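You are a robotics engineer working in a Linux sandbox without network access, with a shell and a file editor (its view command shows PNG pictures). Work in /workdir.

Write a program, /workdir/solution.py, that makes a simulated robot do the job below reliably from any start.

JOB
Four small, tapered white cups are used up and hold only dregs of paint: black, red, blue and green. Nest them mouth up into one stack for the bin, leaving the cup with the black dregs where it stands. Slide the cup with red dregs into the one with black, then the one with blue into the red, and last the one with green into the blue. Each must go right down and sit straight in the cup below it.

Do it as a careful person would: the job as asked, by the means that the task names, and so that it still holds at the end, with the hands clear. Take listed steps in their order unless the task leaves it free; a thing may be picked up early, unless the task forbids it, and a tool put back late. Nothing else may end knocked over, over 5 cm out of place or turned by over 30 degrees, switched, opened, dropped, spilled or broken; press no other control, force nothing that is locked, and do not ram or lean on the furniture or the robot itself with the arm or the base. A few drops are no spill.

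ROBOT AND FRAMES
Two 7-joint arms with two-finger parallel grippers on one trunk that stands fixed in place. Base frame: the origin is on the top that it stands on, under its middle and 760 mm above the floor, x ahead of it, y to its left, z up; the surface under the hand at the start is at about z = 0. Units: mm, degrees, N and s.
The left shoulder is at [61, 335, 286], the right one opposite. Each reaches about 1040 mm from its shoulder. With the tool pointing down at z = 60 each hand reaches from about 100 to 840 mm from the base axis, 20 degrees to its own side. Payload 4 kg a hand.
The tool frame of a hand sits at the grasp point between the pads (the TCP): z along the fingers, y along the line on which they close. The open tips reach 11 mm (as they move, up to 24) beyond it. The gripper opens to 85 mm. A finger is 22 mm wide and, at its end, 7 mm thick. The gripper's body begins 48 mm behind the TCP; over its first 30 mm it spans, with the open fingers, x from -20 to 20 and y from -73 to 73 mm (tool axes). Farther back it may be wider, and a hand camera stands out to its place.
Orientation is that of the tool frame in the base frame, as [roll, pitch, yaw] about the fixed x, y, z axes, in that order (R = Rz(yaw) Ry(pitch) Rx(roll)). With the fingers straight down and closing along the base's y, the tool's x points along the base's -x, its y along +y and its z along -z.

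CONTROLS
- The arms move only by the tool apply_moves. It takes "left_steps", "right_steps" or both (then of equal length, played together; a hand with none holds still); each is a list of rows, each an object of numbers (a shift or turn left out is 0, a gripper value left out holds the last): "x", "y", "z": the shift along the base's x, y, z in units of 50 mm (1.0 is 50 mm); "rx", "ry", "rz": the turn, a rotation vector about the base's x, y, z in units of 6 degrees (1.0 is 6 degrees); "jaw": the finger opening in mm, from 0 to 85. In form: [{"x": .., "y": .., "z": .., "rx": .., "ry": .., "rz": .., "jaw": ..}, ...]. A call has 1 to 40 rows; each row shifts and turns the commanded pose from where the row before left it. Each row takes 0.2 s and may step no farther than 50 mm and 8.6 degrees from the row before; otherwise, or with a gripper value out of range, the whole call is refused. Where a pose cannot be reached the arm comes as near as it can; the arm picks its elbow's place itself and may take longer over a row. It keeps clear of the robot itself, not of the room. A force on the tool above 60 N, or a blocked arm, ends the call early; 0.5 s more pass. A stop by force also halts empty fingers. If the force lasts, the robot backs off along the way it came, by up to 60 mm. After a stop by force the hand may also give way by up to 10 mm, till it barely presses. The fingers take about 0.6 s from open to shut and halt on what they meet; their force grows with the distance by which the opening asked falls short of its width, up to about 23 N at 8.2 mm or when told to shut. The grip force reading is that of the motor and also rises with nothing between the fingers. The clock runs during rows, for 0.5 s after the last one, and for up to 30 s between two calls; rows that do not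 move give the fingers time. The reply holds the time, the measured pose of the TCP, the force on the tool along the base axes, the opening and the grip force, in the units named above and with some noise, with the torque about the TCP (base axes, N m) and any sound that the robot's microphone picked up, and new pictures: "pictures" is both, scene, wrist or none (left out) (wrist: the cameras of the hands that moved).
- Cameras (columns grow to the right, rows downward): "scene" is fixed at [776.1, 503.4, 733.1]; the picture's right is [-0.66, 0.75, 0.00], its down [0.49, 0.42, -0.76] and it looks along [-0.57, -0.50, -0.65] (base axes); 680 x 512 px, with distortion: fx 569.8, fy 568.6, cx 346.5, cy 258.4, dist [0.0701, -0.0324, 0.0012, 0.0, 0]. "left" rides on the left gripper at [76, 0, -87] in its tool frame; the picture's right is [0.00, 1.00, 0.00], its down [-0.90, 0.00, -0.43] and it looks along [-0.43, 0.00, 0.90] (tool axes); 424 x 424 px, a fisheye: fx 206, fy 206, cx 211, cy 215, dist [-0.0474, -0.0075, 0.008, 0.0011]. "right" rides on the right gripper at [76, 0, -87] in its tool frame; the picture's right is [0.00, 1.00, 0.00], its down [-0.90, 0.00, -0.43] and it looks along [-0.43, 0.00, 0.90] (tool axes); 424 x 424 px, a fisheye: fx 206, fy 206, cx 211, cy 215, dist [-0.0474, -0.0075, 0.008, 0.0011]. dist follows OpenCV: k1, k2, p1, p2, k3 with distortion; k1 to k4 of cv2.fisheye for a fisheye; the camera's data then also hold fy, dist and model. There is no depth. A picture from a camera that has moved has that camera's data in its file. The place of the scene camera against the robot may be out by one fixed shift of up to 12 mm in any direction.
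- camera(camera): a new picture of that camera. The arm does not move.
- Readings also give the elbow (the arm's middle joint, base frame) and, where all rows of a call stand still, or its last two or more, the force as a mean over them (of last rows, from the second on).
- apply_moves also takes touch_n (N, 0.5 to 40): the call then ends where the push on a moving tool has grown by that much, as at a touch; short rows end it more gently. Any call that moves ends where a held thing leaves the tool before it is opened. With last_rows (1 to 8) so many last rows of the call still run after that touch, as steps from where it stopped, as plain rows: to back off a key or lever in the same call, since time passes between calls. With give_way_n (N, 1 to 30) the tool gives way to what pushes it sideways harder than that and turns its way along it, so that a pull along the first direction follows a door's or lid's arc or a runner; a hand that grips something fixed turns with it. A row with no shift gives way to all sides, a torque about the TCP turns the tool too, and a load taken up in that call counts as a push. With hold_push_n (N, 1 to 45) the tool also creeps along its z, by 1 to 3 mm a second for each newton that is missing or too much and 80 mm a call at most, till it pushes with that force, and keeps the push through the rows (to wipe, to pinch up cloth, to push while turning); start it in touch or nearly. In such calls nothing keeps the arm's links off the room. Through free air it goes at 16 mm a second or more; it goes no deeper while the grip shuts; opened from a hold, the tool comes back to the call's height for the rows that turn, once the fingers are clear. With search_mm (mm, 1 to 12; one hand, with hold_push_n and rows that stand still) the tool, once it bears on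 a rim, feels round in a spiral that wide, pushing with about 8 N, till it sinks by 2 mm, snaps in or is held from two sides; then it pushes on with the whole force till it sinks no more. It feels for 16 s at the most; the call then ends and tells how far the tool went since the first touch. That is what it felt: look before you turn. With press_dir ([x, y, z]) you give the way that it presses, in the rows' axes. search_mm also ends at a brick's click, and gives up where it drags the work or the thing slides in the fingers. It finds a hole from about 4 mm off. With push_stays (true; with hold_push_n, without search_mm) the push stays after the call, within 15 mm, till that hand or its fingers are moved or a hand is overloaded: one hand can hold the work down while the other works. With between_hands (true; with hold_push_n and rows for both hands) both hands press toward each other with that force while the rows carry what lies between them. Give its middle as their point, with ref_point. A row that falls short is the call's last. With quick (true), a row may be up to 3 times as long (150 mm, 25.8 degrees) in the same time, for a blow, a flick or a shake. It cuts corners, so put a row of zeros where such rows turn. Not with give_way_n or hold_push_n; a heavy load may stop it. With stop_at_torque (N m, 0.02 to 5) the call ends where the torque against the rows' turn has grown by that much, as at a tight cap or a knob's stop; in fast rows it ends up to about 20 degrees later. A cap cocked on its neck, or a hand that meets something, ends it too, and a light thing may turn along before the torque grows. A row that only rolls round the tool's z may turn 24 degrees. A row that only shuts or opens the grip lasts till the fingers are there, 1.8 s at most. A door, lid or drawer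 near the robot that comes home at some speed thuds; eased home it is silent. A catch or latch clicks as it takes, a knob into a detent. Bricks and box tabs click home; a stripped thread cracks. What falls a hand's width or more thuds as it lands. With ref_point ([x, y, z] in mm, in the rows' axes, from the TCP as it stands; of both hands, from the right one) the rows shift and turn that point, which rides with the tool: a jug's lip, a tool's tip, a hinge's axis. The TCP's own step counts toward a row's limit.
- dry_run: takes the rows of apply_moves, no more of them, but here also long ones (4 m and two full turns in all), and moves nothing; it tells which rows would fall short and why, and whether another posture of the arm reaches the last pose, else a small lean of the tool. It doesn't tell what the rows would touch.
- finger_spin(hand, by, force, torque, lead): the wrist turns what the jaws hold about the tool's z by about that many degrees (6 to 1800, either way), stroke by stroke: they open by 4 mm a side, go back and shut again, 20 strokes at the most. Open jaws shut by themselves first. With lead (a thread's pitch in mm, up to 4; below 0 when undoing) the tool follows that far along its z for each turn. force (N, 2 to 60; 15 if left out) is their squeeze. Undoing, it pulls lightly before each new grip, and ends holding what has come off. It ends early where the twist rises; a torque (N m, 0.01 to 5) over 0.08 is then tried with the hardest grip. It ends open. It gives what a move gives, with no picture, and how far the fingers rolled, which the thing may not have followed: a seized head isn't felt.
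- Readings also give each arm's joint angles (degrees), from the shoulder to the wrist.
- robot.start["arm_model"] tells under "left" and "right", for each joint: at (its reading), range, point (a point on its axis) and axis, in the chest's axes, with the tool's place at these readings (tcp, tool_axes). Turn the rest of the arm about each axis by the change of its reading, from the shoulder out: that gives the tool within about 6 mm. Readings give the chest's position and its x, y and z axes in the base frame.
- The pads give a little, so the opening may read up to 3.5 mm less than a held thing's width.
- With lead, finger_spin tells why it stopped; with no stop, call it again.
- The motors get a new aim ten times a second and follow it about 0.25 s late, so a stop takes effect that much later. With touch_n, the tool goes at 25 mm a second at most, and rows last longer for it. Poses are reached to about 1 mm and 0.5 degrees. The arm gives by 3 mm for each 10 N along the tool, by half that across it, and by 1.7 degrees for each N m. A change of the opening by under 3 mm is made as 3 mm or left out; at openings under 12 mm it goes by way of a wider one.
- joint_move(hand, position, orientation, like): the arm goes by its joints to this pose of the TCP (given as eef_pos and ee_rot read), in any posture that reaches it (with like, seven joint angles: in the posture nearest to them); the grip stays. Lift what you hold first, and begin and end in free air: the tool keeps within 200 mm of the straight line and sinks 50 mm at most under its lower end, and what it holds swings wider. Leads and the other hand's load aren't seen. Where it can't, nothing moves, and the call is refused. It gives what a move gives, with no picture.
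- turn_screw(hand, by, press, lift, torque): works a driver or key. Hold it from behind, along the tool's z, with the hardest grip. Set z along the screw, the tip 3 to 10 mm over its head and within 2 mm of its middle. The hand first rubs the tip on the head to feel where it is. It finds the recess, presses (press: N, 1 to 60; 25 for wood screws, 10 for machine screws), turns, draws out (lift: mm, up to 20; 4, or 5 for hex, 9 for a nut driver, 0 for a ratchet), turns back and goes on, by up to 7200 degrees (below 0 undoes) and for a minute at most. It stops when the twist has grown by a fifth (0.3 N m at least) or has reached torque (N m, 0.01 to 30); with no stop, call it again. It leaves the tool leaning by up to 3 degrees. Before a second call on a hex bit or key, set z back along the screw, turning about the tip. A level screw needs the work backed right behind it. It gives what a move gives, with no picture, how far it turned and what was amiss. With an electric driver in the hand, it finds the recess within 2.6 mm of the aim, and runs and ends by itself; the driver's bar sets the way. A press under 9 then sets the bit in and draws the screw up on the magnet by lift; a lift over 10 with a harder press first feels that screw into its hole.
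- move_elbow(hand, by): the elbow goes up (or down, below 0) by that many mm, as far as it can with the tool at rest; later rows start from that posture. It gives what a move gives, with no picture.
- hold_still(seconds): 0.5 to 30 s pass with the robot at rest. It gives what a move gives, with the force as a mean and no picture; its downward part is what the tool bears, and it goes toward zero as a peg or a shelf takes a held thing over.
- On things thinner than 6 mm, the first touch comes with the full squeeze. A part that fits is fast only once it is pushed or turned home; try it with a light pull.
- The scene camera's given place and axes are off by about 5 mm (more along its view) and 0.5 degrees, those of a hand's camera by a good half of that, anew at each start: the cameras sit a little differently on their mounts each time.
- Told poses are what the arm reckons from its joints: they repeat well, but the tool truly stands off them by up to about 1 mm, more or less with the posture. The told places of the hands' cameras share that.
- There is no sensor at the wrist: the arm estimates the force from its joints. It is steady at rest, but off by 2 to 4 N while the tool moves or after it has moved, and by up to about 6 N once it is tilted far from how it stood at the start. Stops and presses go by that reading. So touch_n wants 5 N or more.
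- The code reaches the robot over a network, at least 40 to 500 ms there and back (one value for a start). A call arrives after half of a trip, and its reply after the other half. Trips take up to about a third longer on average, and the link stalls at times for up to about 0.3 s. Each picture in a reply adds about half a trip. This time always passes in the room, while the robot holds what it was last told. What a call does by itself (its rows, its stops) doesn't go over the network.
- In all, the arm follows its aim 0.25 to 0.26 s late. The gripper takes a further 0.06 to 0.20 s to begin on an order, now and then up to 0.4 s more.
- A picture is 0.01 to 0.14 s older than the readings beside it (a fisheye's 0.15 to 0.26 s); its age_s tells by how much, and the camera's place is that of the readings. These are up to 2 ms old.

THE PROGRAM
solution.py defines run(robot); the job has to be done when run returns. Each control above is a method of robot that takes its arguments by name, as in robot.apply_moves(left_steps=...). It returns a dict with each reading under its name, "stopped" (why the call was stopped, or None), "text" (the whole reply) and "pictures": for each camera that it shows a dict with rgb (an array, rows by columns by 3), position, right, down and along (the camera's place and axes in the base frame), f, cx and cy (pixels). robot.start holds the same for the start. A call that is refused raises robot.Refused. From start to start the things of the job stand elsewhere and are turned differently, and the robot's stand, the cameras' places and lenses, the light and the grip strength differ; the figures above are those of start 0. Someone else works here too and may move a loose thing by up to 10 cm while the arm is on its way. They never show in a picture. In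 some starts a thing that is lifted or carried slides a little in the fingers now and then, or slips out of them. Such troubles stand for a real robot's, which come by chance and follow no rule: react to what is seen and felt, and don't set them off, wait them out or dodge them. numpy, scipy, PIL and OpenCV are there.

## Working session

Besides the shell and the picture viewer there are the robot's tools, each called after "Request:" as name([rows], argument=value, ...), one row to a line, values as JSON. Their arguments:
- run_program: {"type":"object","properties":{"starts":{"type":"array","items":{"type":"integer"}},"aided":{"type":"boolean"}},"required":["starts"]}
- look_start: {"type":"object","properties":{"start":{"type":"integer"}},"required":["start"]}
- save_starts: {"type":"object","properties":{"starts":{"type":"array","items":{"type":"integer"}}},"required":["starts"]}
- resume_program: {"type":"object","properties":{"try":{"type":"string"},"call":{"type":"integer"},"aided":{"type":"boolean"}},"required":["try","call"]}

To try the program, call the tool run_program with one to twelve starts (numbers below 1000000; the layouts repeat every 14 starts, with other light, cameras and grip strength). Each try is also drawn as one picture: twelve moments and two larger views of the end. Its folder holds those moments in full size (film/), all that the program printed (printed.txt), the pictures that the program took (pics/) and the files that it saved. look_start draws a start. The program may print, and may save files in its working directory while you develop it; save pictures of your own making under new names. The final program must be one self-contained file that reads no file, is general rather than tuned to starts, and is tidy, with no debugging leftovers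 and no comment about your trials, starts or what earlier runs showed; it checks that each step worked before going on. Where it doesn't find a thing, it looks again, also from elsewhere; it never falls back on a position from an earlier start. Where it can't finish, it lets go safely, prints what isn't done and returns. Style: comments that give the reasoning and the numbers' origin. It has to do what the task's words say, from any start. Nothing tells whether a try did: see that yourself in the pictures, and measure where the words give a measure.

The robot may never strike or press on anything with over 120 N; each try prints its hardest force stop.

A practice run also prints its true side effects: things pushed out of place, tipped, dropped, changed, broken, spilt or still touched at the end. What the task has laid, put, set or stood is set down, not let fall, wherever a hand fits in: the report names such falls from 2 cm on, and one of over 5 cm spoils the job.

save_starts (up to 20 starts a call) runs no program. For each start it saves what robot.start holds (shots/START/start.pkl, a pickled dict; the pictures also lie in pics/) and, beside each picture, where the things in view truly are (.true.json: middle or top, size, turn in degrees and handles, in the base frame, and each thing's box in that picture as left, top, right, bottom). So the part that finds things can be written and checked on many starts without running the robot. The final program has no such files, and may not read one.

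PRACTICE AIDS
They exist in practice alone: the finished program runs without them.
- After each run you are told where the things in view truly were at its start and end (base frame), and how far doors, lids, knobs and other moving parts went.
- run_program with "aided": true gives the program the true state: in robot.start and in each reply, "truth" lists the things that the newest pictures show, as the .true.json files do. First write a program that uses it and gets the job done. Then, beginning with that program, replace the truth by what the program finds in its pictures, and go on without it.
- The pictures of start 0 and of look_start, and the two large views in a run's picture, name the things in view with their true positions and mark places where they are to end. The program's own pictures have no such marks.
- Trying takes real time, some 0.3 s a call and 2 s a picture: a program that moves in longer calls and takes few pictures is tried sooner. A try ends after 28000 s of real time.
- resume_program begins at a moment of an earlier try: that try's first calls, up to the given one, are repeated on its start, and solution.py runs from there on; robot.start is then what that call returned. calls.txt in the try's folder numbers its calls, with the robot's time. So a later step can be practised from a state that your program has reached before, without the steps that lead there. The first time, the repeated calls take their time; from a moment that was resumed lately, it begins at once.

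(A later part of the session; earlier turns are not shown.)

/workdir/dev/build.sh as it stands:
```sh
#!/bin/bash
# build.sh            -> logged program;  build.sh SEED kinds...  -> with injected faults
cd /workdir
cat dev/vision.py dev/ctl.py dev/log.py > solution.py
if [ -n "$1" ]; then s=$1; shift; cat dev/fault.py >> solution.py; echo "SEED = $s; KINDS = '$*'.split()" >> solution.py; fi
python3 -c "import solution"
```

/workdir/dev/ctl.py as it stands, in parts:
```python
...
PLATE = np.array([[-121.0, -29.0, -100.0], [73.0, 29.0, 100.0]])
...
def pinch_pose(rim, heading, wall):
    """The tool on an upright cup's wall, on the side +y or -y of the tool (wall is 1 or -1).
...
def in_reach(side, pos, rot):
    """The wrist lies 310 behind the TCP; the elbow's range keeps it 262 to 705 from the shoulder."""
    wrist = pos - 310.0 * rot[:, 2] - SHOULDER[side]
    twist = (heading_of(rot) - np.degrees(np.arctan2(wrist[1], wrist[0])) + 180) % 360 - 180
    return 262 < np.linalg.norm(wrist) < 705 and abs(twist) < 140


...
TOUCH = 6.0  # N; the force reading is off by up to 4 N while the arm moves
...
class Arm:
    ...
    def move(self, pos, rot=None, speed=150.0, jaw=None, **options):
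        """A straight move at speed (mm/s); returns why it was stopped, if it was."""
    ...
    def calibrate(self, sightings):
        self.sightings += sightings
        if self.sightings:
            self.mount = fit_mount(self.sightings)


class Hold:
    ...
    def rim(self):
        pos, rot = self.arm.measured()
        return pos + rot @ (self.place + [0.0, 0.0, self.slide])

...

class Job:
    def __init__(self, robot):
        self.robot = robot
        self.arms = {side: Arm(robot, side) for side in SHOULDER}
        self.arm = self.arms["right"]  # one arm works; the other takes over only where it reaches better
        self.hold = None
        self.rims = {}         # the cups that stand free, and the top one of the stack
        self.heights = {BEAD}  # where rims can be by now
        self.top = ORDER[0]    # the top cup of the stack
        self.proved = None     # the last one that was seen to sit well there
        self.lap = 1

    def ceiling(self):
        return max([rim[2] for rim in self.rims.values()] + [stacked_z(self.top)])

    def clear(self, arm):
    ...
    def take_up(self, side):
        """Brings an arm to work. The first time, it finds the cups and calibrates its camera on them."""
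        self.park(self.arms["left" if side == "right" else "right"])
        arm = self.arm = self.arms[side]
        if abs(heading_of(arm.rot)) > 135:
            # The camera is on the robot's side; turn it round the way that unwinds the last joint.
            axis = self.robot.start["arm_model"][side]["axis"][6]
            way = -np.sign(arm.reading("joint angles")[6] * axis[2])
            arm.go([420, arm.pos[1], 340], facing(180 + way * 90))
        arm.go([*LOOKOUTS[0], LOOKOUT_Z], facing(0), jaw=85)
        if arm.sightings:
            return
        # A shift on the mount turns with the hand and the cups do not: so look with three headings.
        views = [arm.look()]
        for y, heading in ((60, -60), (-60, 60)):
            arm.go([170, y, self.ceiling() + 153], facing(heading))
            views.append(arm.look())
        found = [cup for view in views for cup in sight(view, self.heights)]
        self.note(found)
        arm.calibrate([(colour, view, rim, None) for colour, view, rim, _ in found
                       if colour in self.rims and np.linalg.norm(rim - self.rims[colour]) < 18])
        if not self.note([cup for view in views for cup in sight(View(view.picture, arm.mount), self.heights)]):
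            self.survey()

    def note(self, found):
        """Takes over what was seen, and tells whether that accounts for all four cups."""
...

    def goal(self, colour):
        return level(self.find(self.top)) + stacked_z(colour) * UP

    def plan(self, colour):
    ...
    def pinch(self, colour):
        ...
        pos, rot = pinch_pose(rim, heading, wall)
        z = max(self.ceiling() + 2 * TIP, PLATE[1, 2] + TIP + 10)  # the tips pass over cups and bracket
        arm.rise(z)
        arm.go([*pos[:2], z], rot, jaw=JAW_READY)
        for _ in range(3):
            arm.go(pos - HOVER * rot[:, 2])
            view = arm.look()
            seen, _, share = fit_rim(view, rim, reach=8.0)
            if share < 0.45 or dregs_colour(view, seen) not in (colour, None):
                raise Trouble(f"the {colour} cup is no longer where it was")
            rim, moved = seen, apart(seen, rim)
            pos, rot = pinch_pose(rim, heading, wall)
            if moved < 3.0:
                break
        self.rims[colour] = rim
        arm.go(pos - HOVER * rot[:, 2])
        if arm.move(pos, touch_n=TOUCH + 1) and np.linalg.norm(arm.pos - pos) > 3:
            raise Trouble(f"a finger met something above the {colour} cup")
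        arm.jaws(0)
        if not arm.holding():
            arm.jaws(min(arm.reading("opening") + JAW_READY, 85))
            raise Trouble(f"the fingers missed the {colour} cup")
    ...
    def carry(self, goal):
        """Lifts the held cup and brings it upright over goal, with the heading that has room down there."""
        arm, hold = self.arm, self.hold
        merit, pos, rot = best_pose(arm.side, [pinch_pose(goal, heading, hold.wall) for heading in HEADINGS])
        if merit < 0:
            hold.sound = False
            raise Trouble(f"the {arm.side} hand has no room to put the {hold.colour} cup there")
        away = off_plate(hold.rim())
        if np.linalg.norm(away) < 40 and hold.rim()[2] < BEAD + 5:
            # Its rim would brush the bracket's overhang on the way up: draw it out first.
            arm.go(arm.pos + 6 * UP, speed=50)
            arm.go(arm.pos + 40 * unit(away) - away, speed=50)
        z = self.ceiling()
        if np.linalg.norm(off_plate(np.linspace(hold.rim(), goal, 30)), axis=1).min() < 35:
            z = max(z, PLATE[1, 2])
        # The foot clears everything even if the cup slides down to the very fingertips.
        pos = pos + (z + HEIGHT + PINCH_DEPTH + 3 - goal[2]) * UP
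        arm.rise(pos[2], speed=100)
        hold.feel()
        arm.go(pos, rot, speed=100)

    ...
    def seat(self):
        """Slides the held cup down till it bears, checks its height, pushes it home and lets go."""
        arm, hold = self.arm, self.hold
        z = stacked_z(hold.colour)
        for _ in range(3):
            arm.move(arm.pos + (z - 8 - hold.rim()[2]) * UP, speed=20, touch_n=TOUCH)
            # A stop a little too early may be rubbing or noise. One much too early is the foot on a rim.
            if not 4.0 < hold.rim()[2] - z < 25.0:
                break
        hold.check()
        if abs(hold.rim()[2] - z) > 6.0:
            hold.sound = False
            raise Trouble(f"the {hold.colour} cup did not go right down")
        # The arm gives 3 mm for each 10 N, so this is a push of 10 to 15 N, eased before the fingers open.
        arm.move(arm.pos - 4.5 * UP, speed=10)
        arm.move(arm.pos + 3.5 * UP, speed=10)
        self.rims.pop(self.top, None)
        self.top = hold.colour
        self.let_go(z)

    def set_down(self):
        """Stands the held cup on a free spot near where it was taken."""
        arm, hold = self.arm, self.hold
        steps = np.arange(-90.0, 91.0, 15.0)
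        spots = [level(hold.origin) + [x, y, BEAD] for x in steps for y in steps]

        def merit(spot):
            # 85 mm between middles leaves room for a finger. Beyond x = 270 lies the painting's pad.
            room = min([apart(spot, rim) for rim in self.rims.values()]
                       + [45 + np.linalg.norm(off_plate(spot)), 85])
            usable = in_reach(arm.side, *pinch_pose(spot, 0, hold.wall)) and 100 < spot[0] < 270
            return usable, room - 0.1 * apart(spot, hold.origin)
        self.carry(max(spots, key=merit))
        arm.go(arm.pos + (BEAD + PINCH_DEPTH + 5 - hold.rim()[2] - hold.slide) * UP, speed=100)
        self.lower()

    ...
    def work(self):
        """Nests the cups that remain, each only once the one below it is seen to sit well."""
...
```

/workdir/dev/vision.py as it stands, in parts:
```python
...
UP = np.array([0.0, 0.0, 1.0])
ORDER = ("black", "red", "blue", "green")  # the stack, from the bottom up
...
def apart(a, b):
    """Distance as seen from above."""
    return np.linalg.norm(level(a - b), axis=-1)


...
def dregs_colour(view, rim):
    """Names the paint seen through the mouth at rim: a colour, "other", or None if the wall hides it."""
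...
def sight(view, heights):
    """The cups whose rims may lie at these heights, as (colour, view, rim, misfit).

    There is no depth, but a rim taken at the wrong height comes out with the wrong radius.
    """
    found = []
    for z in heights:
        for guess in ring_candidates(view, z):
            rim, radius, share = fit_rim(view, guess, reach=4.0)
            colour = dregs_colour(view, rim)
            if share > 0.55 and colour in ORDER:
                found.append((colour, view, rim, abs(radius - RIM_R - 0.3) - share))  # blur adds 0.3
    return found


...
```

View /workdir/dev/tops.png

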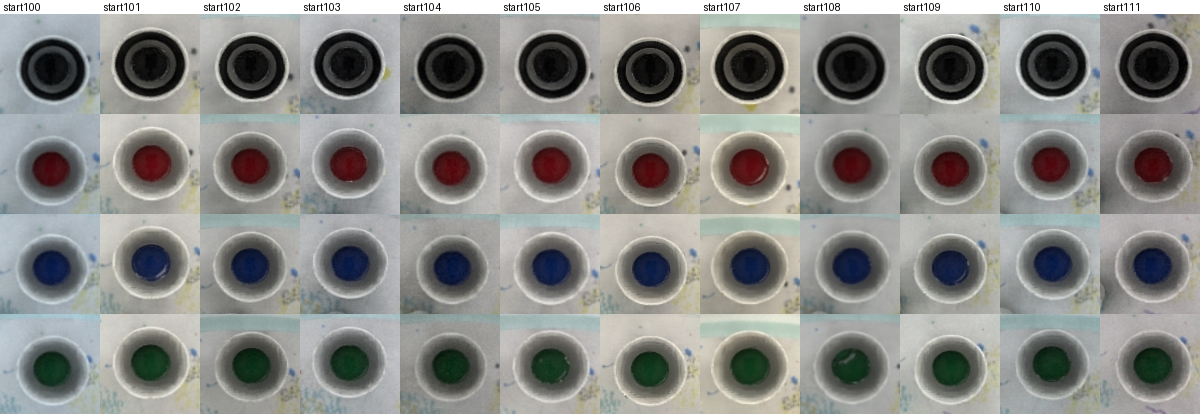

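Request:
run_program(starts=[112,113,4817,23905,77126,150433,268791,391560,504218,688347,812904,973655])

```text
start 112: the program ran to its end; ended at 112 s after 73 calls; force stops 0; side effects: none; picture: runs/020_start112/film.png
truly, at the start (base frame, mm): small cup middle [230.0, -80.0, 29.0], turned -90.0 degrees; black paint cup middle [202.0, 78.0, 29.0], turned 3.0 degrees; small cup middle [220.0, 180.0, 29.0], turned -90.0 degrees; small cup middle [130.0, 120.0, 29.0], turned -90.0 degrees; gold stirring stick middle [460.0, 23.0, 92.0], turned -145.0 degrees; gold paint cup middle [474.0, 32.0, 69.0], turned -90.0 degrees; white paint cup middle [590.0, 480.0, 59.0], turned -90.0 degrees; hair dryer middle [359.0, 407.0, 24.0], turned -50.0 degrees; canvas middle [500.0, 50.0, 31.0], turned -90.0 degrees; nozzle cap middle [597.0, -199.0, 154.0], turned -90.0 degrees; hair dryer switch middle [387.0, 383.0, 25.0], slid to -0.0 (shut 0.0, open 20.0); gold paint flip lid middle [473.0, -290.0, 98.0], turned to -0.0 degrees (shut 0.0, open 150.0); flip-top cap middle [473.0, -290.0, 88.0], turned -168.0 degrees; sponge middle [555.0, 635.0, 16.0]; squeeze bottle middle [597.0, -198.0, 69.0], turned -90.0 degrees; riser block middle [377.0, 173.0, 12.0], turned -94.0 degrees
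truly, at the end (base frame, mm): small cup middle [204.0, 79.0, 55.0], turned -93.0 degrees; black paint cup middle [204.0, 79.0, 29.0], turned 4.0 degrees; small cup middle [204.0, 79.0, 81.0], turned -88.0 degrees; small cup middle [204.0, 79.0, 107.0], turned -94.0 degrees; screw cap middle [433.0, -364.0, 133.0], turned -162.0 degrees; screw cap middle [610.0, -470.0, 213.0], turned -110.0 degrees; gold paint flip lid middle [473.0, -290.0, 98.0], turned to -0.0 degrees (shut 0.0, open 150.0); silicone oil bottle middle [433.0, -364.0, 70.0], turned -162.0 degrees; hair dryer middle [359.0, 407.0, 24.0], turned -50.0 degrees; hair dryer switch middle [387.0, 383.0, 25.0], slid to -0.0 (shut 0.0, open 20.0); paint conditioner bottle middle [610.0, -470.0, 110.0], turned -110.0 degrees; metallic gold paint bottle middle [473.0, -290.0, 46.0], turned -168.0 degrees; nozzle cap middle [597.0, -199.0, 154.0], turned -90.0 degrees; white paint cup middle [590.0, 480.0, 59.0], turned -90.0 degrees; stirring stick middle [457.0, -563.0, 5.0], turned -84.0 degrees; stirring stick middle [479.0, -557.0, 5.0], turned -87.0 degrees
truly, parts that move: hair dryer switch slides from 0 (shut) to 20 (open) mm: -0 at the start, -0 to -0 on the way, -0 at the end; gold paint flip lid turns from 0 (shut) to 150 (open) degrees: -0 at the start, -0 to -0 on the way, -0 at the end
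Done: black, red, blue and green are nested in one stack.

start 113: the program ran to its end; ended at 112 s after 73 calls; force stops 0; side effects: none; picture: runs/020_start113/film.png
truly, at the start (base frame, mm): small cup middle [216.0, -122.0, 29.0], turned 38.0 degrees; black paint cup middle [166.0, -3.0, 29.0], turned 172.0 degrees; small cup middle [200.0, 176.0, 29.0], turned 91.0 degrees; small cup middle [103.0, 78.0, 29.0], turned -157.0 degrees; gold stirring stick middle [460.0, -28.0, 92.0], turned -145.0 degrees; hair dryer middle [359.0, 357.0, 24.0], turned -50.0 degrees; gold paint cup middle [474.0, -18.0, 69.0], turned -90.0 degrees; canvas middle [500.0, 0.0, 31.0], turned -90.0 degrees; white paint cup middle [590.0, 430.0, 59.0], turned -90.0 degrees; nozzle cap middle [597.0, -249.0, 154.0], turned -90.0 degrees; absorbent pad middle [556.0, 1.0, 1.0], its own corners [[279.0, 274.0, 1.0], [273.0, -265.0, 1.0], [833.0, -271.0, 1.0], [839.0, 268.0, 1.0]], 100% lying open; gold paint flip lid middle [473.0, -340.0, 98.0], turned to -0.0 degrees (shut 0.0, open 150.0); flip-top cap middle [473.0, -340.0, 88.0], turned -168.0 degrees; screw cap middle [433.0, -414.0, 133.0], turned -162.0 degrees; hair dryer cord middle [699.0, 329.0, 17.0]; squeeze bottle middle [597.0, -249.0, 69.0], turned -90.0 degrees
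truly, at the end (base frame, mm): small cup middle [170.0, -2.0, 55.0], turned 47.0 degrees; black paint cup middle [170.0, -2.0, 29.0], turned 175.0 degrees; small cup middle [170.0, -2.0, 81.0], turned 94.0 degrees; small cup middle [170.0, -1.0, 108.0], turned -156.0 degrees; screw cap middle [433.0, -414.0, 133.0], turned -162.0 degrees; gold paint flip lid middle [473.0, -340.0, 98.0], turned to -0.0 degrees (shut 0.0, open 150.0); screw cap middle [610.0, -520.0, 213.0], turned -110.0 degrees; flip-top cap middle [473.0, -340.0, 88.0], turned -168.0 degrees; silicone oil bottle middle [433.0, -414.0, 70.0], turned -162.0 degrees; nozzle cap middle [597.0, -249.0, 154.0], turned -90.0 degrees; metallic gold paint bottle middle [473.0, -340.0, 46.0], turned -168.0 degrees; hair dryer middle [359.0, 357.0, 24.0], turned -50.0 degrees; hair dryer switch middle [388.0, 333.0, 25.0], slid to -0.0 (shut 0.0, open 20.0); white paint cup middle [590.0, 430.0, 59.0], turned -90.0 degrees; paint conditioner bottle middle [610.0, -520.0, 110.0], turned -110.0 degrees; squeeze bottle middle [597.0, -249.0, 69.0], turned -90.0 degrees
truly, parts that move: gold paint flip lid turns from 0 (shut) to 150 (open) degrees: -0 at the start, -0 to -0 on the way, -0 at the end; spray bottle trigger turns from 0 (shut) to 20 (open) degrees: -0 at the start, -0 to -0 on the way, -0 at the end; hair dryer switch slides from 0 (shut) to 20 (open) mm: -0 at the start, -0 to -0 on the way, -0 at the end
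Done: black, red, blue and green are nested in one stack.

start 4817: the program ran to its end; ended at 130 s after 73 calls; force stops 0; side effects: none; picture: runs/020_start4817/film.png
truly, at the start (base frame, mm): small cup middle [216.0, -122.0, 29.0], turned 38.0 degrees; black paint cup middle [166.0, -3.0, 29.0], turned 172.0 degrees; small cup middle [200.0, 176.0, 29.0], turned 91.0 degrees; small cup middle [103.0, 78.0, 29.0], turned -157.0 degrees; gold stirring stick middle [460.0, -28.0, 92.0], turned -145.0 degrees; gold paint cup middle [474.0, -18.0, 69.0], turned -90.0 degrees; hair dryer switch middle [388.0, 333.0, 25.0], slid to -0.0 (shut 0.0, open 20.0); hair dryer middle [359.0, 357.0, 24.0], turned -50.0 degrees; riser block middle [377.0, -124.0, 12.0], turned -91.0 degrees; canvas middle [500.0, 0.0, 31.0], turned -90.0 degrees; white paint cup middle [590.0, 430.0, 59.0], turned -90.0 degrees; nozzle cap middle [597.0, -249.0, 154.0], turned -90.0 degrees; riser block middle [377.0, 123.0, 12.0], turned -94.0 degrees; absorbent pad middle [556.0, 1.0, 1.0], its own corners [[279.0, 274.0, 1.0], [273.0, -265.0, 1.0], [833.0, -271.0, 1.0], [839.0, 268.0, 1.0]], 100% lying open; gold paint flip lid middle [473.0, -340.0, 98.0], turned to -0.0 degrees (shut 0.0, open 150.0); flip-top cap middle [473.0, -340.0, 88.0], turned -168.0 degrees
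truly, at the end (base frame, mm): small cup middle [170.0, -3.0, 55.0], turned 36.0 degrees; black paint cup middle [170.0, -3.0, 29.0], turned 169.0 degrees; small cup middle [170.0, -3.0, 81.0], turned 87.0 degrees; small cup middle [170.0, -3.0, 108.0], turned -156.0 degrees; screw cap middle [433.0, -414.0, 133.0], turned -162.0 degrees; gold paint flip lid middle [473.0, -340.0, 98.0], turned to -0.0 degrees (shut 0.0, open 150.0); screw cap middle [610.0, -520.0, 213.0], turned -110.0 degrees; flip-top cap middle [473.0, -340.0, 88.0], turned -168.0 degrees; silicone oil bottle middle [433.0, -414.0, 70.0], turned -162.0 degrees; nozzle cap middle [597.0, -249.0, 154.0], turned -90.0 degrees; metallic gold paint bottle middle [473.0, -340.0, 46.0], turned -168.0 degrees; hair dryer middle [359.0, 357.0, 24.0], turned -50.0 degrees; hair dryer switch middle [388.0, 333.0, 25.0], slid to -0.0 (shut 0.0, open 20.0); white paint cup middle [590.0, 430.0, 59.0], turned -90.0 degrees; paint conditioner bottle middle [610.0, -520.0, 110.0], turned -110.0 degrees; squeeze bottle middle [597.0, -249.0, 69.0], turned -90.0 degrees
truly, parts that move: hair dryer switch slides from 0 (shut) to 20 (open) mm: -0 at the start, -0 to -0 on the way, -0 at the end; gold paint flip lid turns from 0 (shut) to 150 (open) degrees: -0 at the start, -0 to -0 on the way, -0 at the end; spray bottle trigger turns from 0 (shut) to 20 (open) degrees: -0 at the start, -0 to -0 on the way, -0 at the end
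Done: black, red, blue and green are nested in one stack.

start 23905: the program ran to its end; ended at 112 s after 73 calls; force stops 0; side effects: none; picture: runs/020_start23905/film.png
truly, at the start (base frame, mm): small cup middle [224.0, -98.0, 29.0], turned 36.0 degrees; black paint cup middle [220.0, 50.0, 29.0], turned -90.0 degrees; small cup middle [186.0, 189.0, 29.0], turned -139.0 degrees; small cup middle [115.0, 74.0, 29.0], turned -93.0 degrees; gold stirring stick middle [460.0, 22.0, 92.0], turned -145.0 degrees; gold paint cup middle [474.0, 32.0, 69.0], turned -90.0 degrees; hair dryer middle [359.0, 407.0, 24.0], turned -50.0 degrees; riser block middle [377.0, -74.0, 12.0], turned -91.0 degrees; nozzle cap middle [597.0, -199.0, 154.0], turned -90.0 degrees; hair dryer switch middle [388.0, 383.0, 25.0], slid to -0.0 (shut 0.0, open 20.0); white paint cup middle [590.0, 480.0, 59.0], turned -90.0 degrees; gold paint flip lid middle [473.0, -290.0, 98.0], turned to -0.0 degrees (shut 0.0, open 150.0); flip-top cap middle [473.0, -290.0, 88.0], turned -168.0 degrees; canvas middle [500.0, 50.0, 31.0], turned -90.0 degrees; screw cap middle [433.0, -364.0, 133.0], turned -162.0 degrees; squeeze bottle middle [597.0, -199.0, 69.0], turned -90.0 degrees
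truly, at the end (base frame, mm): small cup middle [223.0, 50.0, 55.0], turned 43.0 degrees; black paint cup middle [223.0, 50.0, 29.0], turned -89.0 degrees; small cup middle [223.0, 50.0, 81.0], turned -142.0 degrees; small cup middle [223.0, 50.0, 107.0], turned -95.0 degrees; screw cap middle [433.0, -364.0, 133.0], turned -162.0 degrees; screw cap middle [610.0, -470.0, 213.0], turned -110.0 degrees; gold paint flip lid middle [473.0, -290.0, 98.0], turned to -0.0 degrees (shut 0.0, open 150.0); flip-top cap middle [473.0, -290.0, 88.0], turned -168.0 degrees; silicone oil bottle middle [433.0, -364.0, 70.0], turned -162.0 degrees; hair dryer middle [359.0, 407.0, 24.0], turned -50.0 degrees; hair dryer switch middle [388.0, 383.0, 25.0], slid to -0.0 (shut 0.0, open 20.0); paint conditioner bottle middle [610.0, -470.0, 110.0], turned -110.0 degrees; metallic gold paint bottle middle [473.0, -290.0, 46.0], turned -168.0 degrees; nozzle cap middle [597.0, -199.0, 154.0], turned -90.0 degrees; white paint cup middle [590.0, 480.0, 59.0], turned -90.0 degrees; stirring stick middle [457.0, -563.0, 5.0], turned -85.0 degrees
truly, parts that move: hair dryer switch slides from 0 (shut) to 20 (open) mm: -0 at the start, -0 to -0 on the way, -0 at the end; gold paint flip lid turns from 0 (shut) to 150 (open) degrees: -0 at the start, -0 to -0 on the way, -0 at the end; spray bottle trigger turns from 0 (shut) to 20 (open) degrees: -0 at the start, -0 to -0 on the way, -0 at the end
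Done: black, red, blue and green are nested in one stack.

start 77126: the program ran to its end; ended at 110 s after 73 calls; force stops 0; side effects: none; picture: runs/020_start77126/film.png
truly, at the start (base frame, mm): small cup middle [230.0, -80.0, 29.0], turned -90.0 degrees; black paint cup middle [202.0, 78.0, 29.0], turned 3.0 degrees; small cup middle [220.0, 180.0, 29.0], turned -90.0 degrees; small cup middle [130.0, 120.0, 29.0], turned -90.0 degrees; gold stirring stick middle [460.0, 22.0, 92.0], turned -145.0 degrees; hair dryer middle [359.0, 407.0, 24.0], turned -50.0 degrees; gold paint cup middle [474.0, 32.0, 69.0], turned -90.0 degrees; white paint cup middle [590.0, 480.0, 59.0], turned -90.0 degrees; hair dryer switch middle [388.0, 383.0, 25.0], slid to -0.0 (shut 0.0, open 20.0); canvas middle [500.0, 50.0, 31.0], turned -90.0 degrees; nozzle cap middle [597.0, -199.0, 154.0], turned -90.0 degrees; riser block middle [377.0, 173.0, 12.0], turned -94.0 degrees; sponge middle [555.0, 635.0, 16.0]; spray bottle trigger middle [688.0, 695.0, 225.0], turned to -0.0 degrees (shut 0.0, open 20.0); absorbent pad middle [556.0, 51.0, 1.0], its own corners [[279.0, 324.0, 1.0], [273.0, -215.0, 1.0], [833.0, -221.0, 1.0], [839.0, 318.0, 1.0]], 100% lying open; gold paint flip lid middle [473.0, -290.0, 98.0], turned to -0.0 degrees (shut 0.0, open 150.0)
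truly, at the end (base frame, mm): small cup middle [204.0, 80.0, 56.0], turned -87.0 degrees; black paint cup middle [204.0, 80.0, 29.0], turned 1.0 degrees; small cup middle [204.0, 80.0, 82.0], turned -88.0 degrees; small cup middle [205.0, 80.0, 108.0], turned -91.0 degrees; screw cap middle [433.0, -364.0, 133.0], turned -162.0 degrees; screw cap middle [610.0, -470.0, 213.0], turned -110.0 degrees; gold paint flip lid middle [473.0, -290.0, 98.0], turned to -0.0 degrees (shut 0.0, open 150.0); flip-top cap middle [473.0, -290.0, 88.0], turned -168.0 degrees; silicone oil bottle middle [433.0, -364.0, 70.0], turned -162.0 degrees; hair dryer middle [359.0, 407.0, 24.0], turned -50.0 degrees; hair dryer switch middle [388.0, 383.0, 25.0], slid to -0.0 (shut 0.0, open 20.0); paint conditioner bottle middle [610.0, -470.0, 110.0], turned -110.0 degrees; metallic gold paint bottle middle [473.0, -290.0, 46.0], turned -168.0 degrees; nozzle cap middle [597.0, -199.0, 154.0], turned -90.0 degrees; white paint cup middle [590.0, 480.0, 59.0], turned -90.0 degrees; stirring stick middle [457.0, -563.0, 5.0], turned -85.0 degrees
truly, parts that move: hair dryer switch slides from 0 (shut) to 20 (open) mm: -0 at the start, -0 to -0 on the way, -0 at the end; spray bottle trigger turns from 0 (shut) to 20 (open) degrees: -0 at the start, -0 to -0 on the way, -0 at the end; gold paint flip lid turns from 0 (shut) to 150 (open) degrees: -0 at the start, -0 to -0 on the way, -0 at the end
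Done: black, red, blue and green are nested in one stack.

start 150433: the program ran to its end; ended at 119 s after 75 calls; force stops 0; side effects: none; picture: runs/020_start150433/film.png
truly, at the start (base frame, mm): small cup middle [229.0, -149.0, 29.0], turned -15.0 degrees; black paint cup middle [195.0, 3.0, 29.0], turned -37.0 degrees; small cup middle [216.0, 139.0, 29.0], turned -36.0 degrees; small cup middle [102.0, 37.0, 29.0], turned -56.0 degrees; nozzle cap middle [597.0, -249.0, 154.0], turned -90.0 degrees; gold paint flip lid middle [473.0, -340.0, 98.0], turned to -0.0 degrees (shut 0.0, open 150.0); flip-top cap middle [473.0, -340.0, 88.0], turned -168.0 degrees; screw cap middle [433.0, -414.0, 133.0], turned -162.0 degrees; squeeze bottle middle [597.0, -249.0, 69.0], turned -90.0 degrees; hair dryer switch middle [388.0, 333.0, 25.0], slid to -0.0 (shut 0.0, open 20.0); metallic gold paint bottle middle [473.0, -340.0, 46.0], turned -168.0 degrees; hair dryer middle [359.0, 357.0, 24.0], turned -50.0 degrees; white paint cup middle [590.0, 430.0, 59.0], turned -90.0 degrees; silicone oil bottle middle [433.0, -414.0, 70.0], turned -162.0 degrees; riser block middle [377.0, 123.0, 12.0], turned -94.0 degrees; gold stirring stick middle [460.0, -28.0, 92.0], turned -145.0 degrees
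truly, at the end (base frame, mm): small cup middle [196.0, 5.0, 55.0], turned -16.0 degrees; black paint cup middle [196.0, 5.0, 29.0], turned -37.0 degrees; small cup middle [196.0, 5.0, 81.0], turned -35.0 degrees; small cup middle [196.0, 5.0, 107.0], turned -67.0 degrees; screw cap middle [433.0, -414.0, 133.0], turned -162.0 degrees; gold paint flip lid middle [473.0, -340.0, 98.0], turned to -0.0 degrees (shut 0.0, open 150.0); screw cap middle [610.0, -520.0, 213.0], turned -110.0 degrees; flip-top cap middle [473.0, -340.0, 88.0], turned -168.0 degrees; silicone oil bottle middle [433.0, -414.0, 70.0], turned -162.0 degrees; nozzle cap middle [597.0, -249.0, 154.0], turned -90.0 degrees; metallic gold paint bottle middle [473.0, -340.0, 46.0], turned -168.0 degrees; hair dryer middle [359.0, 357.0, 24.0], turned -50.0 degrees; hair dryer switch middle [388.0, 333.0, 25.0], slid to -0.0 (shut 0.0, open 20.0); white paint cup middle [590.0, 430.0, 59.0], turned -90.0 degrees; paint conditioner bottle middle [610.0, -520.0, 110.0], turned -110.0 degrees; squeeze bottle middle [597.0, -249.0, 69.0], turned -90.0 degrees
truly, parts that move: gold paint flip lid turns from 0 (shut) to 150 (open) degrees: -0 at the start, -0 to -0 on the way, -0 at the end; hair dryer switch slides from 0 (shut) to 20 (open) mm: -0 at the start, -0 to -0 on the way, -0 at the end; spray bottle trigger turns from 0 (shut) to 20 (open) degrees: -0 at the start, -0 to -0 on the way, -0 at the end
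Done: black, red, blue and green are nested in one stack.

start 268791: the program ran to its end; ended at 104 s after 73 calls; force stops 0; side effects: none; picture: runs/020_start268791/film.png
truly, at the start (base frame, mm): small cup middle [230.0, -130.0, 29.0], turned -90.0 degrees; black paint cup middle [202.0, 38.0, 29.0], turned 95.0 degrees; small cup middle [238.0, 162.0, 29.0], turned -95.0 degrees; small cup middle [122.0, 55.0, 29.0], turned 112.0 degrees; white paint cup middle [590.0, 430.0, 59.0], turned -90.0 degrees; gold stirring stick middle [460.0, -27.0, 92.0], turned -145.0 degrees; hair dryer middle [359.0, 357.0, 24.0], turned -50.0 degrees; nozzle cap middle [597.0, -249.0, 154.0], turned -90.0 degrees; hair dryer switch middle [387.0, 333.0, 25.0], slid to -0.0 (shut 0.0, open 20.0); gold paint cup middle [474.0, -18.0, 69.0], turned -90.0 degrees; gold paint flip lid middle [473.0, -340.0, 98.0], turned to -0.0 degrees (shut 0.0, open 150.0); flip-top cap middle [473.0, -340.0, 88.0], turned -168.0 degrees; riser block middle [377.0, -124.0, 12.0], turned -91.0 degrees; hair dryer cord middle [699.0, 329.0, 17.0]; canvas middle [500.0, 0.0, 31.0], turned -90.0 degrees; squeeze bottle middle [597.0, -248.0, 69.0], turned -90.0 degrees
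truly, at the end (base frame, mm): small cup middle [202.0, 40.0, 56.0], turned -99.0 degrees; black paint cup middle [202.0, 40.0, 29.0], turned 93.0 degrees; small cup middle [202.0, 40.0, 82.0], turned -95.0 degrees; small cup middle [203.0, 40.0, 108.0], turned 104.0 degrees; screw cap middle [433.0, -414.0, 133.0], turned -162.0 degrees; gold paint flip lid middle [473.0, -340.0, 98.0], turned to -0.0 degrees (shut 0.0, open 150.0); screw cap middle [610.0, -520.0, 213.0], turned -110.0 degrees; silicone oil bottle middle [433.0, -414.0, 70.0], turned -162.0 degrees; nozzle cap middle [597.0, -249.0, 154.0], turned -90.0 degrees; metallic gold paint bottle middle [473.0, -340.0, 46.0], turned -168.0 degrees; hair dryer middle [359.0, 357.0, 24.0], turned -50.0 degrees; hair dryer switch middle [387.0, 333.0, 25.0], slid to -0.0 (shut 0.0, open 20.0); white paint cup middle [590.0, 430.0, 59.0], turned -90.0 degrees; paint conditioner bottle middle [610.0, -520.0, 110.0], turned -110.0 degrees; squeeze bottle middle [597.0, -248.0, 69.0], turned -90.0 degrees; spray bottle trigger middle [687.0, 646.0, 225.0], turned to -0.0 degrees (shut 0.0, open 20.0)
truly, parts that move: hair dryer switch slides from 0 (shut) to 20 (open) mm: -0 at the start, -0 to -0 on the way, -0 at the end; gold paint flip lid turns from 0 (shut) to 150 (open) degrees: -0 at the start, -0 to -0 on the way, -0 at the end; spray bottle trigger turns from 0 (shut) to 20 (open) degrees: -0 at the start, -0 to -0 on the way, -0 at the end
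Done: black, red, blue and green are nested in one stack.

start 391560: the program ran to its end; ended at 105 s after 77 calls; force stops 0; side effects: none; picture: runs/020_start391560/film.png
truly, at the start (base frame, mm): small cup middle [229.0, -104.0, 29.0], turned 82.0 degrees; black paint cup middle [186.0, -2.0, 29.0], turned 175.0 degrees; small cup middle [193.0, 153.0, 29.0], turned -42.0 degrees; small cup middle [99.0, 22.0, 29.0], turned -3.0 degrees; nozzle cap middle [597.0, -249.0, 154.0], turned -90.0 degrees; gold stirring stick middle [460.0, -28.0, 92.0], turned -145.0 degrees; gold paint flip lid middle [473.0, -340.0, 98.0], turned to -0.0 degrees (shut 0.0, open 150.0); flip-top cap middle [473.0, -340.0, 88.0], turned -168.0 degrees; gold paint cup middle [474.0, -18.0, 69.0], turned -90.0 degrees; screw cap middle [433.0, -414.0, 133.0], turned -162.0 degrees; squeeze bottle middle [597.0, -249.0, 69.0], turned -90.0 degrees; metallic gold paint bottle middle [473.0, -340.0, 46.0], turned -168.0 degrees; canvas middle [500.0, 0.0, 31.0], turned -90.0 degrees; silicone oil bottle middle [433.0, -414.0, 70.0], turned -162.0 degrees; hair dryer switch middle [388.0, 333.0, 25.0], slid to -0.0 (shut 0.0, open 20.0); absorbent pad middle [556.0, 1.0, 1.0], its own corners [[279.0, 274.0, 1.0], [273.0, -265.0, 1.0], [833.0, -271.0, 1.0], [839.0, 268.0, 1.0]], 100% lying open
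truly, at the end (base frame, mm): small cup middle [190.0, -2.0, 55.0], turned 98.0 degrees; black paint cup middle [189.0, -2.0, 29.0], turned 175.0 degrees; small cup middle [190.0, -2.0, 82.0], turned -46.0 degrees; small cup middle [190.0, -2.0, 108.0], turned 0.0 degrees; screw cap middle [433.0, -414.0, 133.0], turned -162.0 degrees; gold paint flip lid middle [473.0, -340.0, 98.0], turned to -0.0 degrees (shut 0.0, open 150.0); screw cap middle [610.0, -520.0, 213.0], turned -110.0 degrees; flip-top cap middle [473.0, -340.0, 88.0], turned -168.0 degrees; silicone oil bottle middle [433.0, -414.0, 70.0], turned -162.0 degrees; nozzle cap middle [597.0, -249.0, 154.0], turned -90.0 degrees; hair dryer middle [359.0, 357.0, 24.0], turned -50.0 degrees; metallic gold paint bottle middle [473.0, -340.0, 46.0], turned -168.0 degrees; hair dryer switch middle [388.0, 333.0, 25.0], slid to -0.0 (shut 0.0, open 20.0); white paint cup middle [590.0, 430.0, 59.0], turned -90.0 degrees; paint conditioner bottle middle [610.0, -520.0, 110.0], turned -110.0 degrees; squeeze bottle middle [597.0, -249.0, 69.0], turned -90.0 degrees
truly, parts that move: gold paint flip lid turns from 0 (shut) to 150 (open) degrees: -0 at the start, -0 to -0 on the way, -0 at the end; hair dryer switch slides from 0 (shut) to 20 (open) mm: -0 at the start, -0 to -0 on the way, -0 at the end; spray bottle trigger turns from 0 (shut) to 20 (open) degrees: -0 at the start, -0 to -0 on the way, -0 at the end
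Done: black, red, blue and green are nested in one stack.

start 504218: the program ran to its end; ended at 121 s after 75 calls; force stops 0; side effects: none; picture: runs/020_start504218/film.png
truly, at the start (base frame, mm): small cup middle [229.0, -104.0, 29.0], turned 82.0 degrees; black paint cup middle [186.0, -2.0, 29.0], turned 175.0 degrees; small cup middle [193.0, 153.0, 29.0], turned -42.0 degrees; small cup middle [99.0, 22.0, 29.0], turned -3.0 degrees; gold stirring stick middle [460.0, -28.0, 92.0], turned -145.0 degrees; gold paint cup middle [474.0, -18.0, 69.0], turned -90.0 degrees; hair dryer middle [359.0, 357.0, 24.0], turned -50.0 degrees; nozzle cap middle [597.0, -249.0, 154.0], turned -90.0 degrees; canvas middle [500.0, 0.0, 31.0], turned -90.0 degrees; gold paint flip lid middle [473.0, -340.0, 98.0], turned to -0.0 degrees (shut 0.0, open 150.0); white paint cup middle [590.0, 430.0, 59.0], turned -90.0 degrees; flip-top cap middle [473.0, -340.0, 88.0], turned -168.0 degrees; screw cap middle [433.0, -414.0, 133.0], turned -162.0 degrees; squeeze bottle middle [597.0, -249.0, 69.0], turned -90.0 degrees; absorbent pad middle [556.0, 1.0, 1.0], its own corners [[279.0, 274.0, 1.0], [273.0, -265.0, 1.0], [833.0, -271.0, 1.0], [839.0, 268.0, 1.0]], 100% lying open; metallic gold paint bottle middle [473.0, -340.0, 46.0], turned -168.0 degrees
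truly, at the end (base frame, mm): small cup middle [186.0, 0.0, 55.0], turned 86.0 degrees; black paint cup middle [186.0, 0.0, 29.0], turned 170.0 degrees; small cup middle [186.0, 0.0, 81.0], turned -46.0 degrees; small cup middle [186.0, -1.0, 108.0], turned -3.0 degrees; screw cap middle [433.0, -414.0, 133.0], turned -162.0 degrees; gold paint flip lid middle [473.0, -340.0, 98.0], turned to -0.0 degrees (shut 0.0, open 150.0); screw cap middle [610.0, -520.0, 213.0], turned -110.0 degrees; flip-top cap middle [473.0, -340.0, 88.0], turned -168.0 degrees; silicone oil bottle middle [433.0, -414.0, 70.0], turned -162.0 degrees; nozzle cap middle [597.0, -249.0, 154.0], turned -90.0 degrees; metallic gold paint bottle middle [473.0, -340.0, 46.0], turned -168.0 degrees; hair dryer middle [359.0, 357.0, 24.0], turned -50.0 degrees; hair dryer switch middle [388.0, 333.0, 25.0], slid to -0.0 (shut 0.0, open 20.0); white paint cup middle [590.0, 430.0, 59.0], turned -90.0 degrees; paint conditioner bottle middle [610.0, -520.0, 110.0], turned -110.0 degrees; squeeze bottle middle [597.0, -249.0, 69.0], turned -90.0 degrees
truly, parts that move: gold paint flip lid turns from 0 (shut) to 150 (open) degrees: -0 at the start, -0 to -0 on the way, -0 at the end; spray bottle trigger turns from 0 (shut) to 20 (open) degrees: -0 at the start, -0 to -0 on the way, -0 at the end; hair dryer switch slides from 0 (shut) to 20 (open) mm: -0 at the start, -0 to -0 on the way, -0 at the end
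Done: black, red, blue and green are nested in one stack.

start 688347: the program ran to its end; ended at 120 s after 73 calls; force stops 0; side effects: none; picture: runs/020_start688347/film.png
truly, at the start (base frame, mm): small cup middle [230.0, -130.0, 29.0], turned -90.0 degrees; black paint cup middle [233.0, 3.0, 29.0], turned -135.0 degrees; small cup middle [192.0, 145.0, 29.0], turned 117.0 degrees; small cup middle [134.0, 39.0, 29.0], turned 40.0 degrees; nozzle cap middle [597.0, -249.0, 154.0], turned -90.0 degrees; gold paint flip lid middle [473.0, -340.0, 98.0], turned to -0.0 degrees (shut 0.0, open 150.0); flip-top cap middle [473.0, -340.0, 88.0], turned -168.0 degrees; screw cap middle [433.0, -414.0, 133.0], turned -162.0 degrees; squeeze bottle middle [597.0, -249.0, 69.0], turned -90.0 degrees; metallic gold paint bottle middle [473.0, -340.0, 46.0], turned -168.0 degrees; gold stirring stick middle [460.0, -28.0, 92.0], turned -145.0 degrees; silicone oil bottle middle [433.0, -414.0, 70.0], turned -162.0 degrees; gold paint cup middle [474.0, -18.0, 69.0], turned -90.0 degrees; jar lid middle [703.0, -321.0, 68.0], turned -152.0 degrees; hair dryer switch middle [388.0, 333.0, 25.0], slid to -0.0 (shut 0.0, open 20.0); canvas middle [500.0, 0.0, 31.0], turned -90.0 degrees
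truly, at the end (base frame, mm): small cup middle [238.0, 4.0, 55.0], turned -83.0 degrees; black paint cup middle [238.0, 4.0, 29.0], turned -134.0 degrees; small cup middle [239.0, 4.0, 81.0], turned 118.0 degrees; small cup middle [239.0, 4.0, 107.0], turned 42.0 degrees; screw cap middle [433.0, -414.0, 133.0], turned -162.0 degrees; gold paint flip lid middle [473.0, -340.0, 98.0], turned to -0.0 degrees (shut 0.0, open 150.0); screw cap middle [610.0, -520.0, 213.0], turned -110.0 degrees; flip-top cap middle [473.0, -340.0, 88.0], turned -168.0 degrees; silicone oil bottle middle [433.0, -414.0, 70.0], turned -162.0 degrees; nozzle cap middle [597.0, -249.0, 154.0], turned -90.0 degrees; hair dryer middle [359.0, 357.0, 24.0], turned -50.0 degrees; metallic gold paint bottle middle [473.0, -340.0, 46.0], turned -168.0 degrees; hair dryer switch middle [388.0, 333.0, 25.0], slid to -0.0 (shut 0.0, open 20.0); white paint cup middle [590.0, 430.0, 59.0], turned -90.0 degrees; paint conditioner bottle middle [610.0, -520.0, 110.0], turned -110.0 degrees; squeeze bottle middle [597.0, -249.0, 69.0], turned -90.0 degrees
truly, parts that move: gold paint flip lid turns from 0 (shut) to 150 (open) degrees: -0 at the start, -0 to -0 on the way, -0 at the end; hair dryer switch slides from 0 (shut) to 20 (open) mm: -0 at the start, -0 to -0 on the way, -0 at the end; spray bottle trigger turns from 0 (shut) to 20 (open) degrees: -0 at the start, -0 to -0 on the way, -0 at the end
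Done: black, red, blue and green are nested in one stack.

start 812904: the program ran to its end; ended at 131 s after 75 calls; force stops 0; side effects: none; picture: runs/020_start812904/film.png
truly, at the start (base frame, mm): small cup middle [229.0, -104.0, 29.0], turned 82.0 degrees; black paint cup middle [186.0, -2.0, 29.0], turned 175.0 degrees; small cup middle [193.0, 153.0, 29.0], turned -42.0 degrees; small cup middle [99.0, 22.0, 29.0], turned -3.0 degrees; nozzle cap middle [597.0, -249.0, 154.0], turned -90.0 degrees; gold stirring stick middle [460.0, -28.0, 92.0], turned -145.0 degrees; gold paint flip lid middle [473.0, -340.0, 98.0], turned to -0.0 degrees (shut 0.0, open 150.0); flip-top cap middle [473.0, -340.0, 88.0], turned -168.0 degrees; gold paint cup middle [474.0, -18.0, 69.0], turned -90.0 degrees; screw cap middle [433.0, -414.0, 133.0], turned -162.0 degrees; squeeze bottle middle [597.0, -249.0, 69.0], turned -90.0 degrees; metallic gold paint bottle middle [473.0, -340.0, 46.0], turned -168.0 degrees; hair dryer switch middle [388.0, 333.0, 25.0], slid to -0.0 (shut 0.0, open 20.0); canvas middle [500.0, 0.0, 31.0], turned -90.0 degrees; hair dryer middle [359.0, 357.0, 24.0], turned -50.0 degrees; white paint cup middle [590.0, 430.0, 59.0], turned -90.0 degrees
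truly, at the end (base frame, mm): small cup middle [187.0, -3.0, 55.0], turned 94.0 degrees; black paint cup middle [187.0, -3.0, 29.0], turned 175.0 degrees; small cup middle [187.0, -3.0, 81.0], turned -40.0 degrees; small cup middle [187.0, -3.0, 108.0], turned -3.0 degrees; screw cap middle [433.0, -414.0, 133.0], turned -162.0 degrees; gold paint flip lid middle [473.0, -340.0, 98.0], turned to -0.0 degrees (shut 0.0, open 150.0); screw cap middle [610.0, -520.0, 213.0], turned -110.0 degrees; flip-top cap middle [473.0, -340.0, 88.0], turned -168.0 degrees; silicone oil bottle middle [433.0, -414.0, 70.0], turned -162.0 degrees; nozzle cap middle [597.0, -249.0, 154.0], turned -90.0 degrees; metallic gold paint bottle middle [473.0, -340.0, 46.0], turned -168.0 degrees; hair dryer middle [359.0, 357.0, 24.0], turned -50.0 degrees; hair dryer switch middle [388.0, 333.0, 25.0], slid to -0.0 (shut 0.0, open 20.0); white paint cup middle [590.0, 430.0, 59.0], turned -90.0 degrees; paint conditioner bottle middle [610.0, -520.0, 110.0], turned -110.0 degrees; squeeze bottle middle [597.0, -249.0, 69.0], turned -90.0 degrees
truly, parts that move: gold paint flip lid turns from 0 (shut) to 150 (open) degrees: -0 at the start, -0 to -0 on the way, -0 at the end; hair dryer switch slides from 0 (shut) to 20 (open) mm: -0 at the start, -0 to -0 on the way, -0 at the end; spray bottle trigger turns from 0 (shut) to 20 (open) degrees: -0 at the start, -0 to -0 on the way, -0 at the end
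Done: black, red, blue and green are nested in one stack.

start 973655: the program ran to its end; ended at 101 s after 73 calls; force stops 0; side effects: none; picture: runs/020_start973655/film.png
truly, at the start (base frame, mm): small cup middle [230.0, -80.0, 29.0], turned -90.0 degrees; black paint cup middle [181.0, 32.0, 29.0], turned -131.0 degrees; small cup middle [220.0, 180.0, 29.0], turned -90.0 degrees; small cup middle [130.0, 120.0, 29.0], turned -90.0 degrees; hair dryer middle [359.0, 407.0, 24.0], turned -50.0 degrees; white paint cup middle [590.0, 480.0, 59.0], turned -90.0 degrees; gold stirring stick middle [460.0, 23.0, 92.0], turned -145.0 degrees; gold paint cup middle [474.0, 32.0, 69.0], turned -90.0 degrees; nozzle cap middle [597.0, -199.0, 154.0], turned -90.0 degrees; gold paint flip lid middle [473.0, -290.0, 98.0], turned to -0.0 degrees (shut 0.0, open 150.0); hair dryer cord middle [699.0, 379.0, 17.0]; flip-top cap middle [473.0, -290.0, 88.0], turned -168.0 degrees; riser block middle [377.0, 173.0, 12.0], turned -94.0 degrees; spray bottle trigger middle [687.0, 696.0, 225.0], turned to -0.0 degrees (shut 0.0, open 20.0); sponge middle [555.0, 635.0, 16.0]; screw cap middle [433.0, -364.0, 133.0], turned -162.0 degrees
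truly, at the end (base frame, mm): small cup middle [183.0, 30.0, 56.0], turned -91.0 degrees; black paint cup middle [183.0, 30.0, 29.0], turned -133.0 degrees; small cup middle [182.0, 30.0, 82.0], turned -91.0 degrees; small cup middle [182.0, 30.0, 108.0], turned -97.0 degrees; screw cap middle [433.0, -364.0, 133.0], turned -162.0 degrees; screw cap middle [610.0, -470.0, 213.0], turned -110.0 degrees; gold paint flip lid middle [473.0, -290.0, 98.0], turned to -0.0 degrees (shut 0.0, open 150.0); flip-top cap middle [473.0, -290.0, 88.0], turned -168.0 degrees; silicone oil bottle middle [433.0, -364.0, 70.0], turned -162.0 degrees; hair dryer middle [359.0, 407.0, 24.0], turned -50.0 degrees; hair dryer switch middle [387.0, 383.0, 25.0], slid to -0.0 (shut 0.0, open 20.0); paint conditioner bottle middle [610.0, -470.0, 110.0], turned -110.0 degrees; metallic gold paint bottle middle [473.0, -290.0, 46.0], turned -168.0 degrees; nozzle cap middle [597.0, -199.0, 154.0], turned -90.0 degrees; white paint cup middle [590.0, 480.0, 59.0], turned -90.0 degrees; stirring stick middle [457.0, -563.0, 5.0], turned -84.0 degrees
truly, parts that move: gold paint flip lid turns from 0 (shut) to 150 (open) degrees: -0 at the start, -0 to -0 on the way, -0 at the end; spray bottle trigger turns from 0 (shut) to 20 (open) degrees: -0 at the start, -0 to -0 on the way, -0 at the end; hair dryer switch slides from 0 (shut) to 20 (open) mm: -0 at the start, -0 to -0 on the way, -0 at the end
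Done: black, red, blue and green are nested in one stack.
```

```bash
cd /workdir; cp solution.py dev/solution_24of24.py; python3 - <<'E'
def edit(path,pairs):
    v=open(path).read()
    for a,b in pairs:
        assert v.count(a)==1,(a,v.count(a))
        v=v.replace(a,b)
    open(path,'w').write(v)
edit('dev/vision.py',[
('''            if share > 0.55 and colour in ORDER:
''','''            if share > 0.55 and colour in ORDER:  # stains and edges do not follow most of a circle
'''),
])
edit('dev/ctl.py',[
('''class Job:
    def __init__''','''class Job:
    """What is known of the cups, and the steps of the work."""

    def __init__'''),
('''        self.lap = 1
''','''        self.lap = 1           # the way round of the last survey
'''),
('''    def ceiling(self):
''','''    def ceiling(self):
        """The height of the highest rim."""
'''),
('self.ceiling() + 153]','self.ceiling() + 150]'),
('''        self.note(found)
        arm.calibrate(''','''        self.note(found)
        # The mount's error shifts a rim by less than 18 mm; what lies farther off is something else.
        arm.calibrate('''),
('''    def goal(self, colour):
''','''    def goal(self, colour):
        """Where this cup's rim is to end."""
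'''),
('''            if share < 0.45 or dregs_colour(view, seen) not in (colour, None):
''','''            # From here the fingers hide up to half of the rim, and the wall may hide the paint.
            if share < 0.45 or dregs_colour(view, seen) not in (colour, None):
'''),
('''            if moved < 3.0:
''','''            if moved < 3.0:  # well within what the open fingers have to spare
'''),
('''            # Its rim would brush the bracket's overhang on the way up: draw it out first.
''','''            # On the way up its rim could brush the bracket's overhang: draw it out till 12 mm are free.
'''),
('''            z = max(z, PLATE[1, 2])
''','''            z = max(z, PLATE[1, 2])  # the way passes the bracket within little more than a cup's radius
'''),
('''            arm.move(arm.pos + (z - 8 - hold.rim()[2]) * UP, speed=20, touch_n=TOUCH)
''','''            # The move aims 8 mm past the seat, so that it is the touch that ends it.
            arm.move(arm.pos + (z - 8 - hold.rim()[2]) * UP, speed=20, touch_n=TOUCH)
'''),
('''        if abs(hold.rim()[2] - z) > 6.0:
''','''        if abs(hold.rim()[2] - z) > 6.0:  # caught on the way, or there is no stack under it
'''),
('so this is a push of 10 to 15 N, eased before the fingers open.','so this pushes with 15 N at most. Ease off before opening.'),
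('''        steps = np.arange(-90.0, 91.0, 15.0)
''','''        steps = np.arange(-60.0, 61.0, 15.0)
'''),
('''            # 85 mm between middles leaves room for a finger. Beyond x = 270 lies the painting's pad.
''','''            # 85 mm between middles, or 40 to the bracket, leave room to take it again.
'''),
('''            usable = in_reach(arm.side, *pinch_pose(spot, 0, hold.wall)) and 100 < spot[0] < 270
            return usable, room - 0.1 * apart(spot, hold.origin)
        self.carry(max(spots, key=merit))
''','''            return in_reach(arm.side, *pinch_pose(spot, 0, hold.wall)), room - 0.1 * apart(spot, hold.origin)
        self.carry(max(spots, key=merit))
        # Quickly as far as is safe however much the cup has slid, then by touch.
'''),
])
E
dev/build.sh 5 setdown; cat dev/vision.py dev/ctl.py | awk 'length>115'
```

```text
(no output)
```

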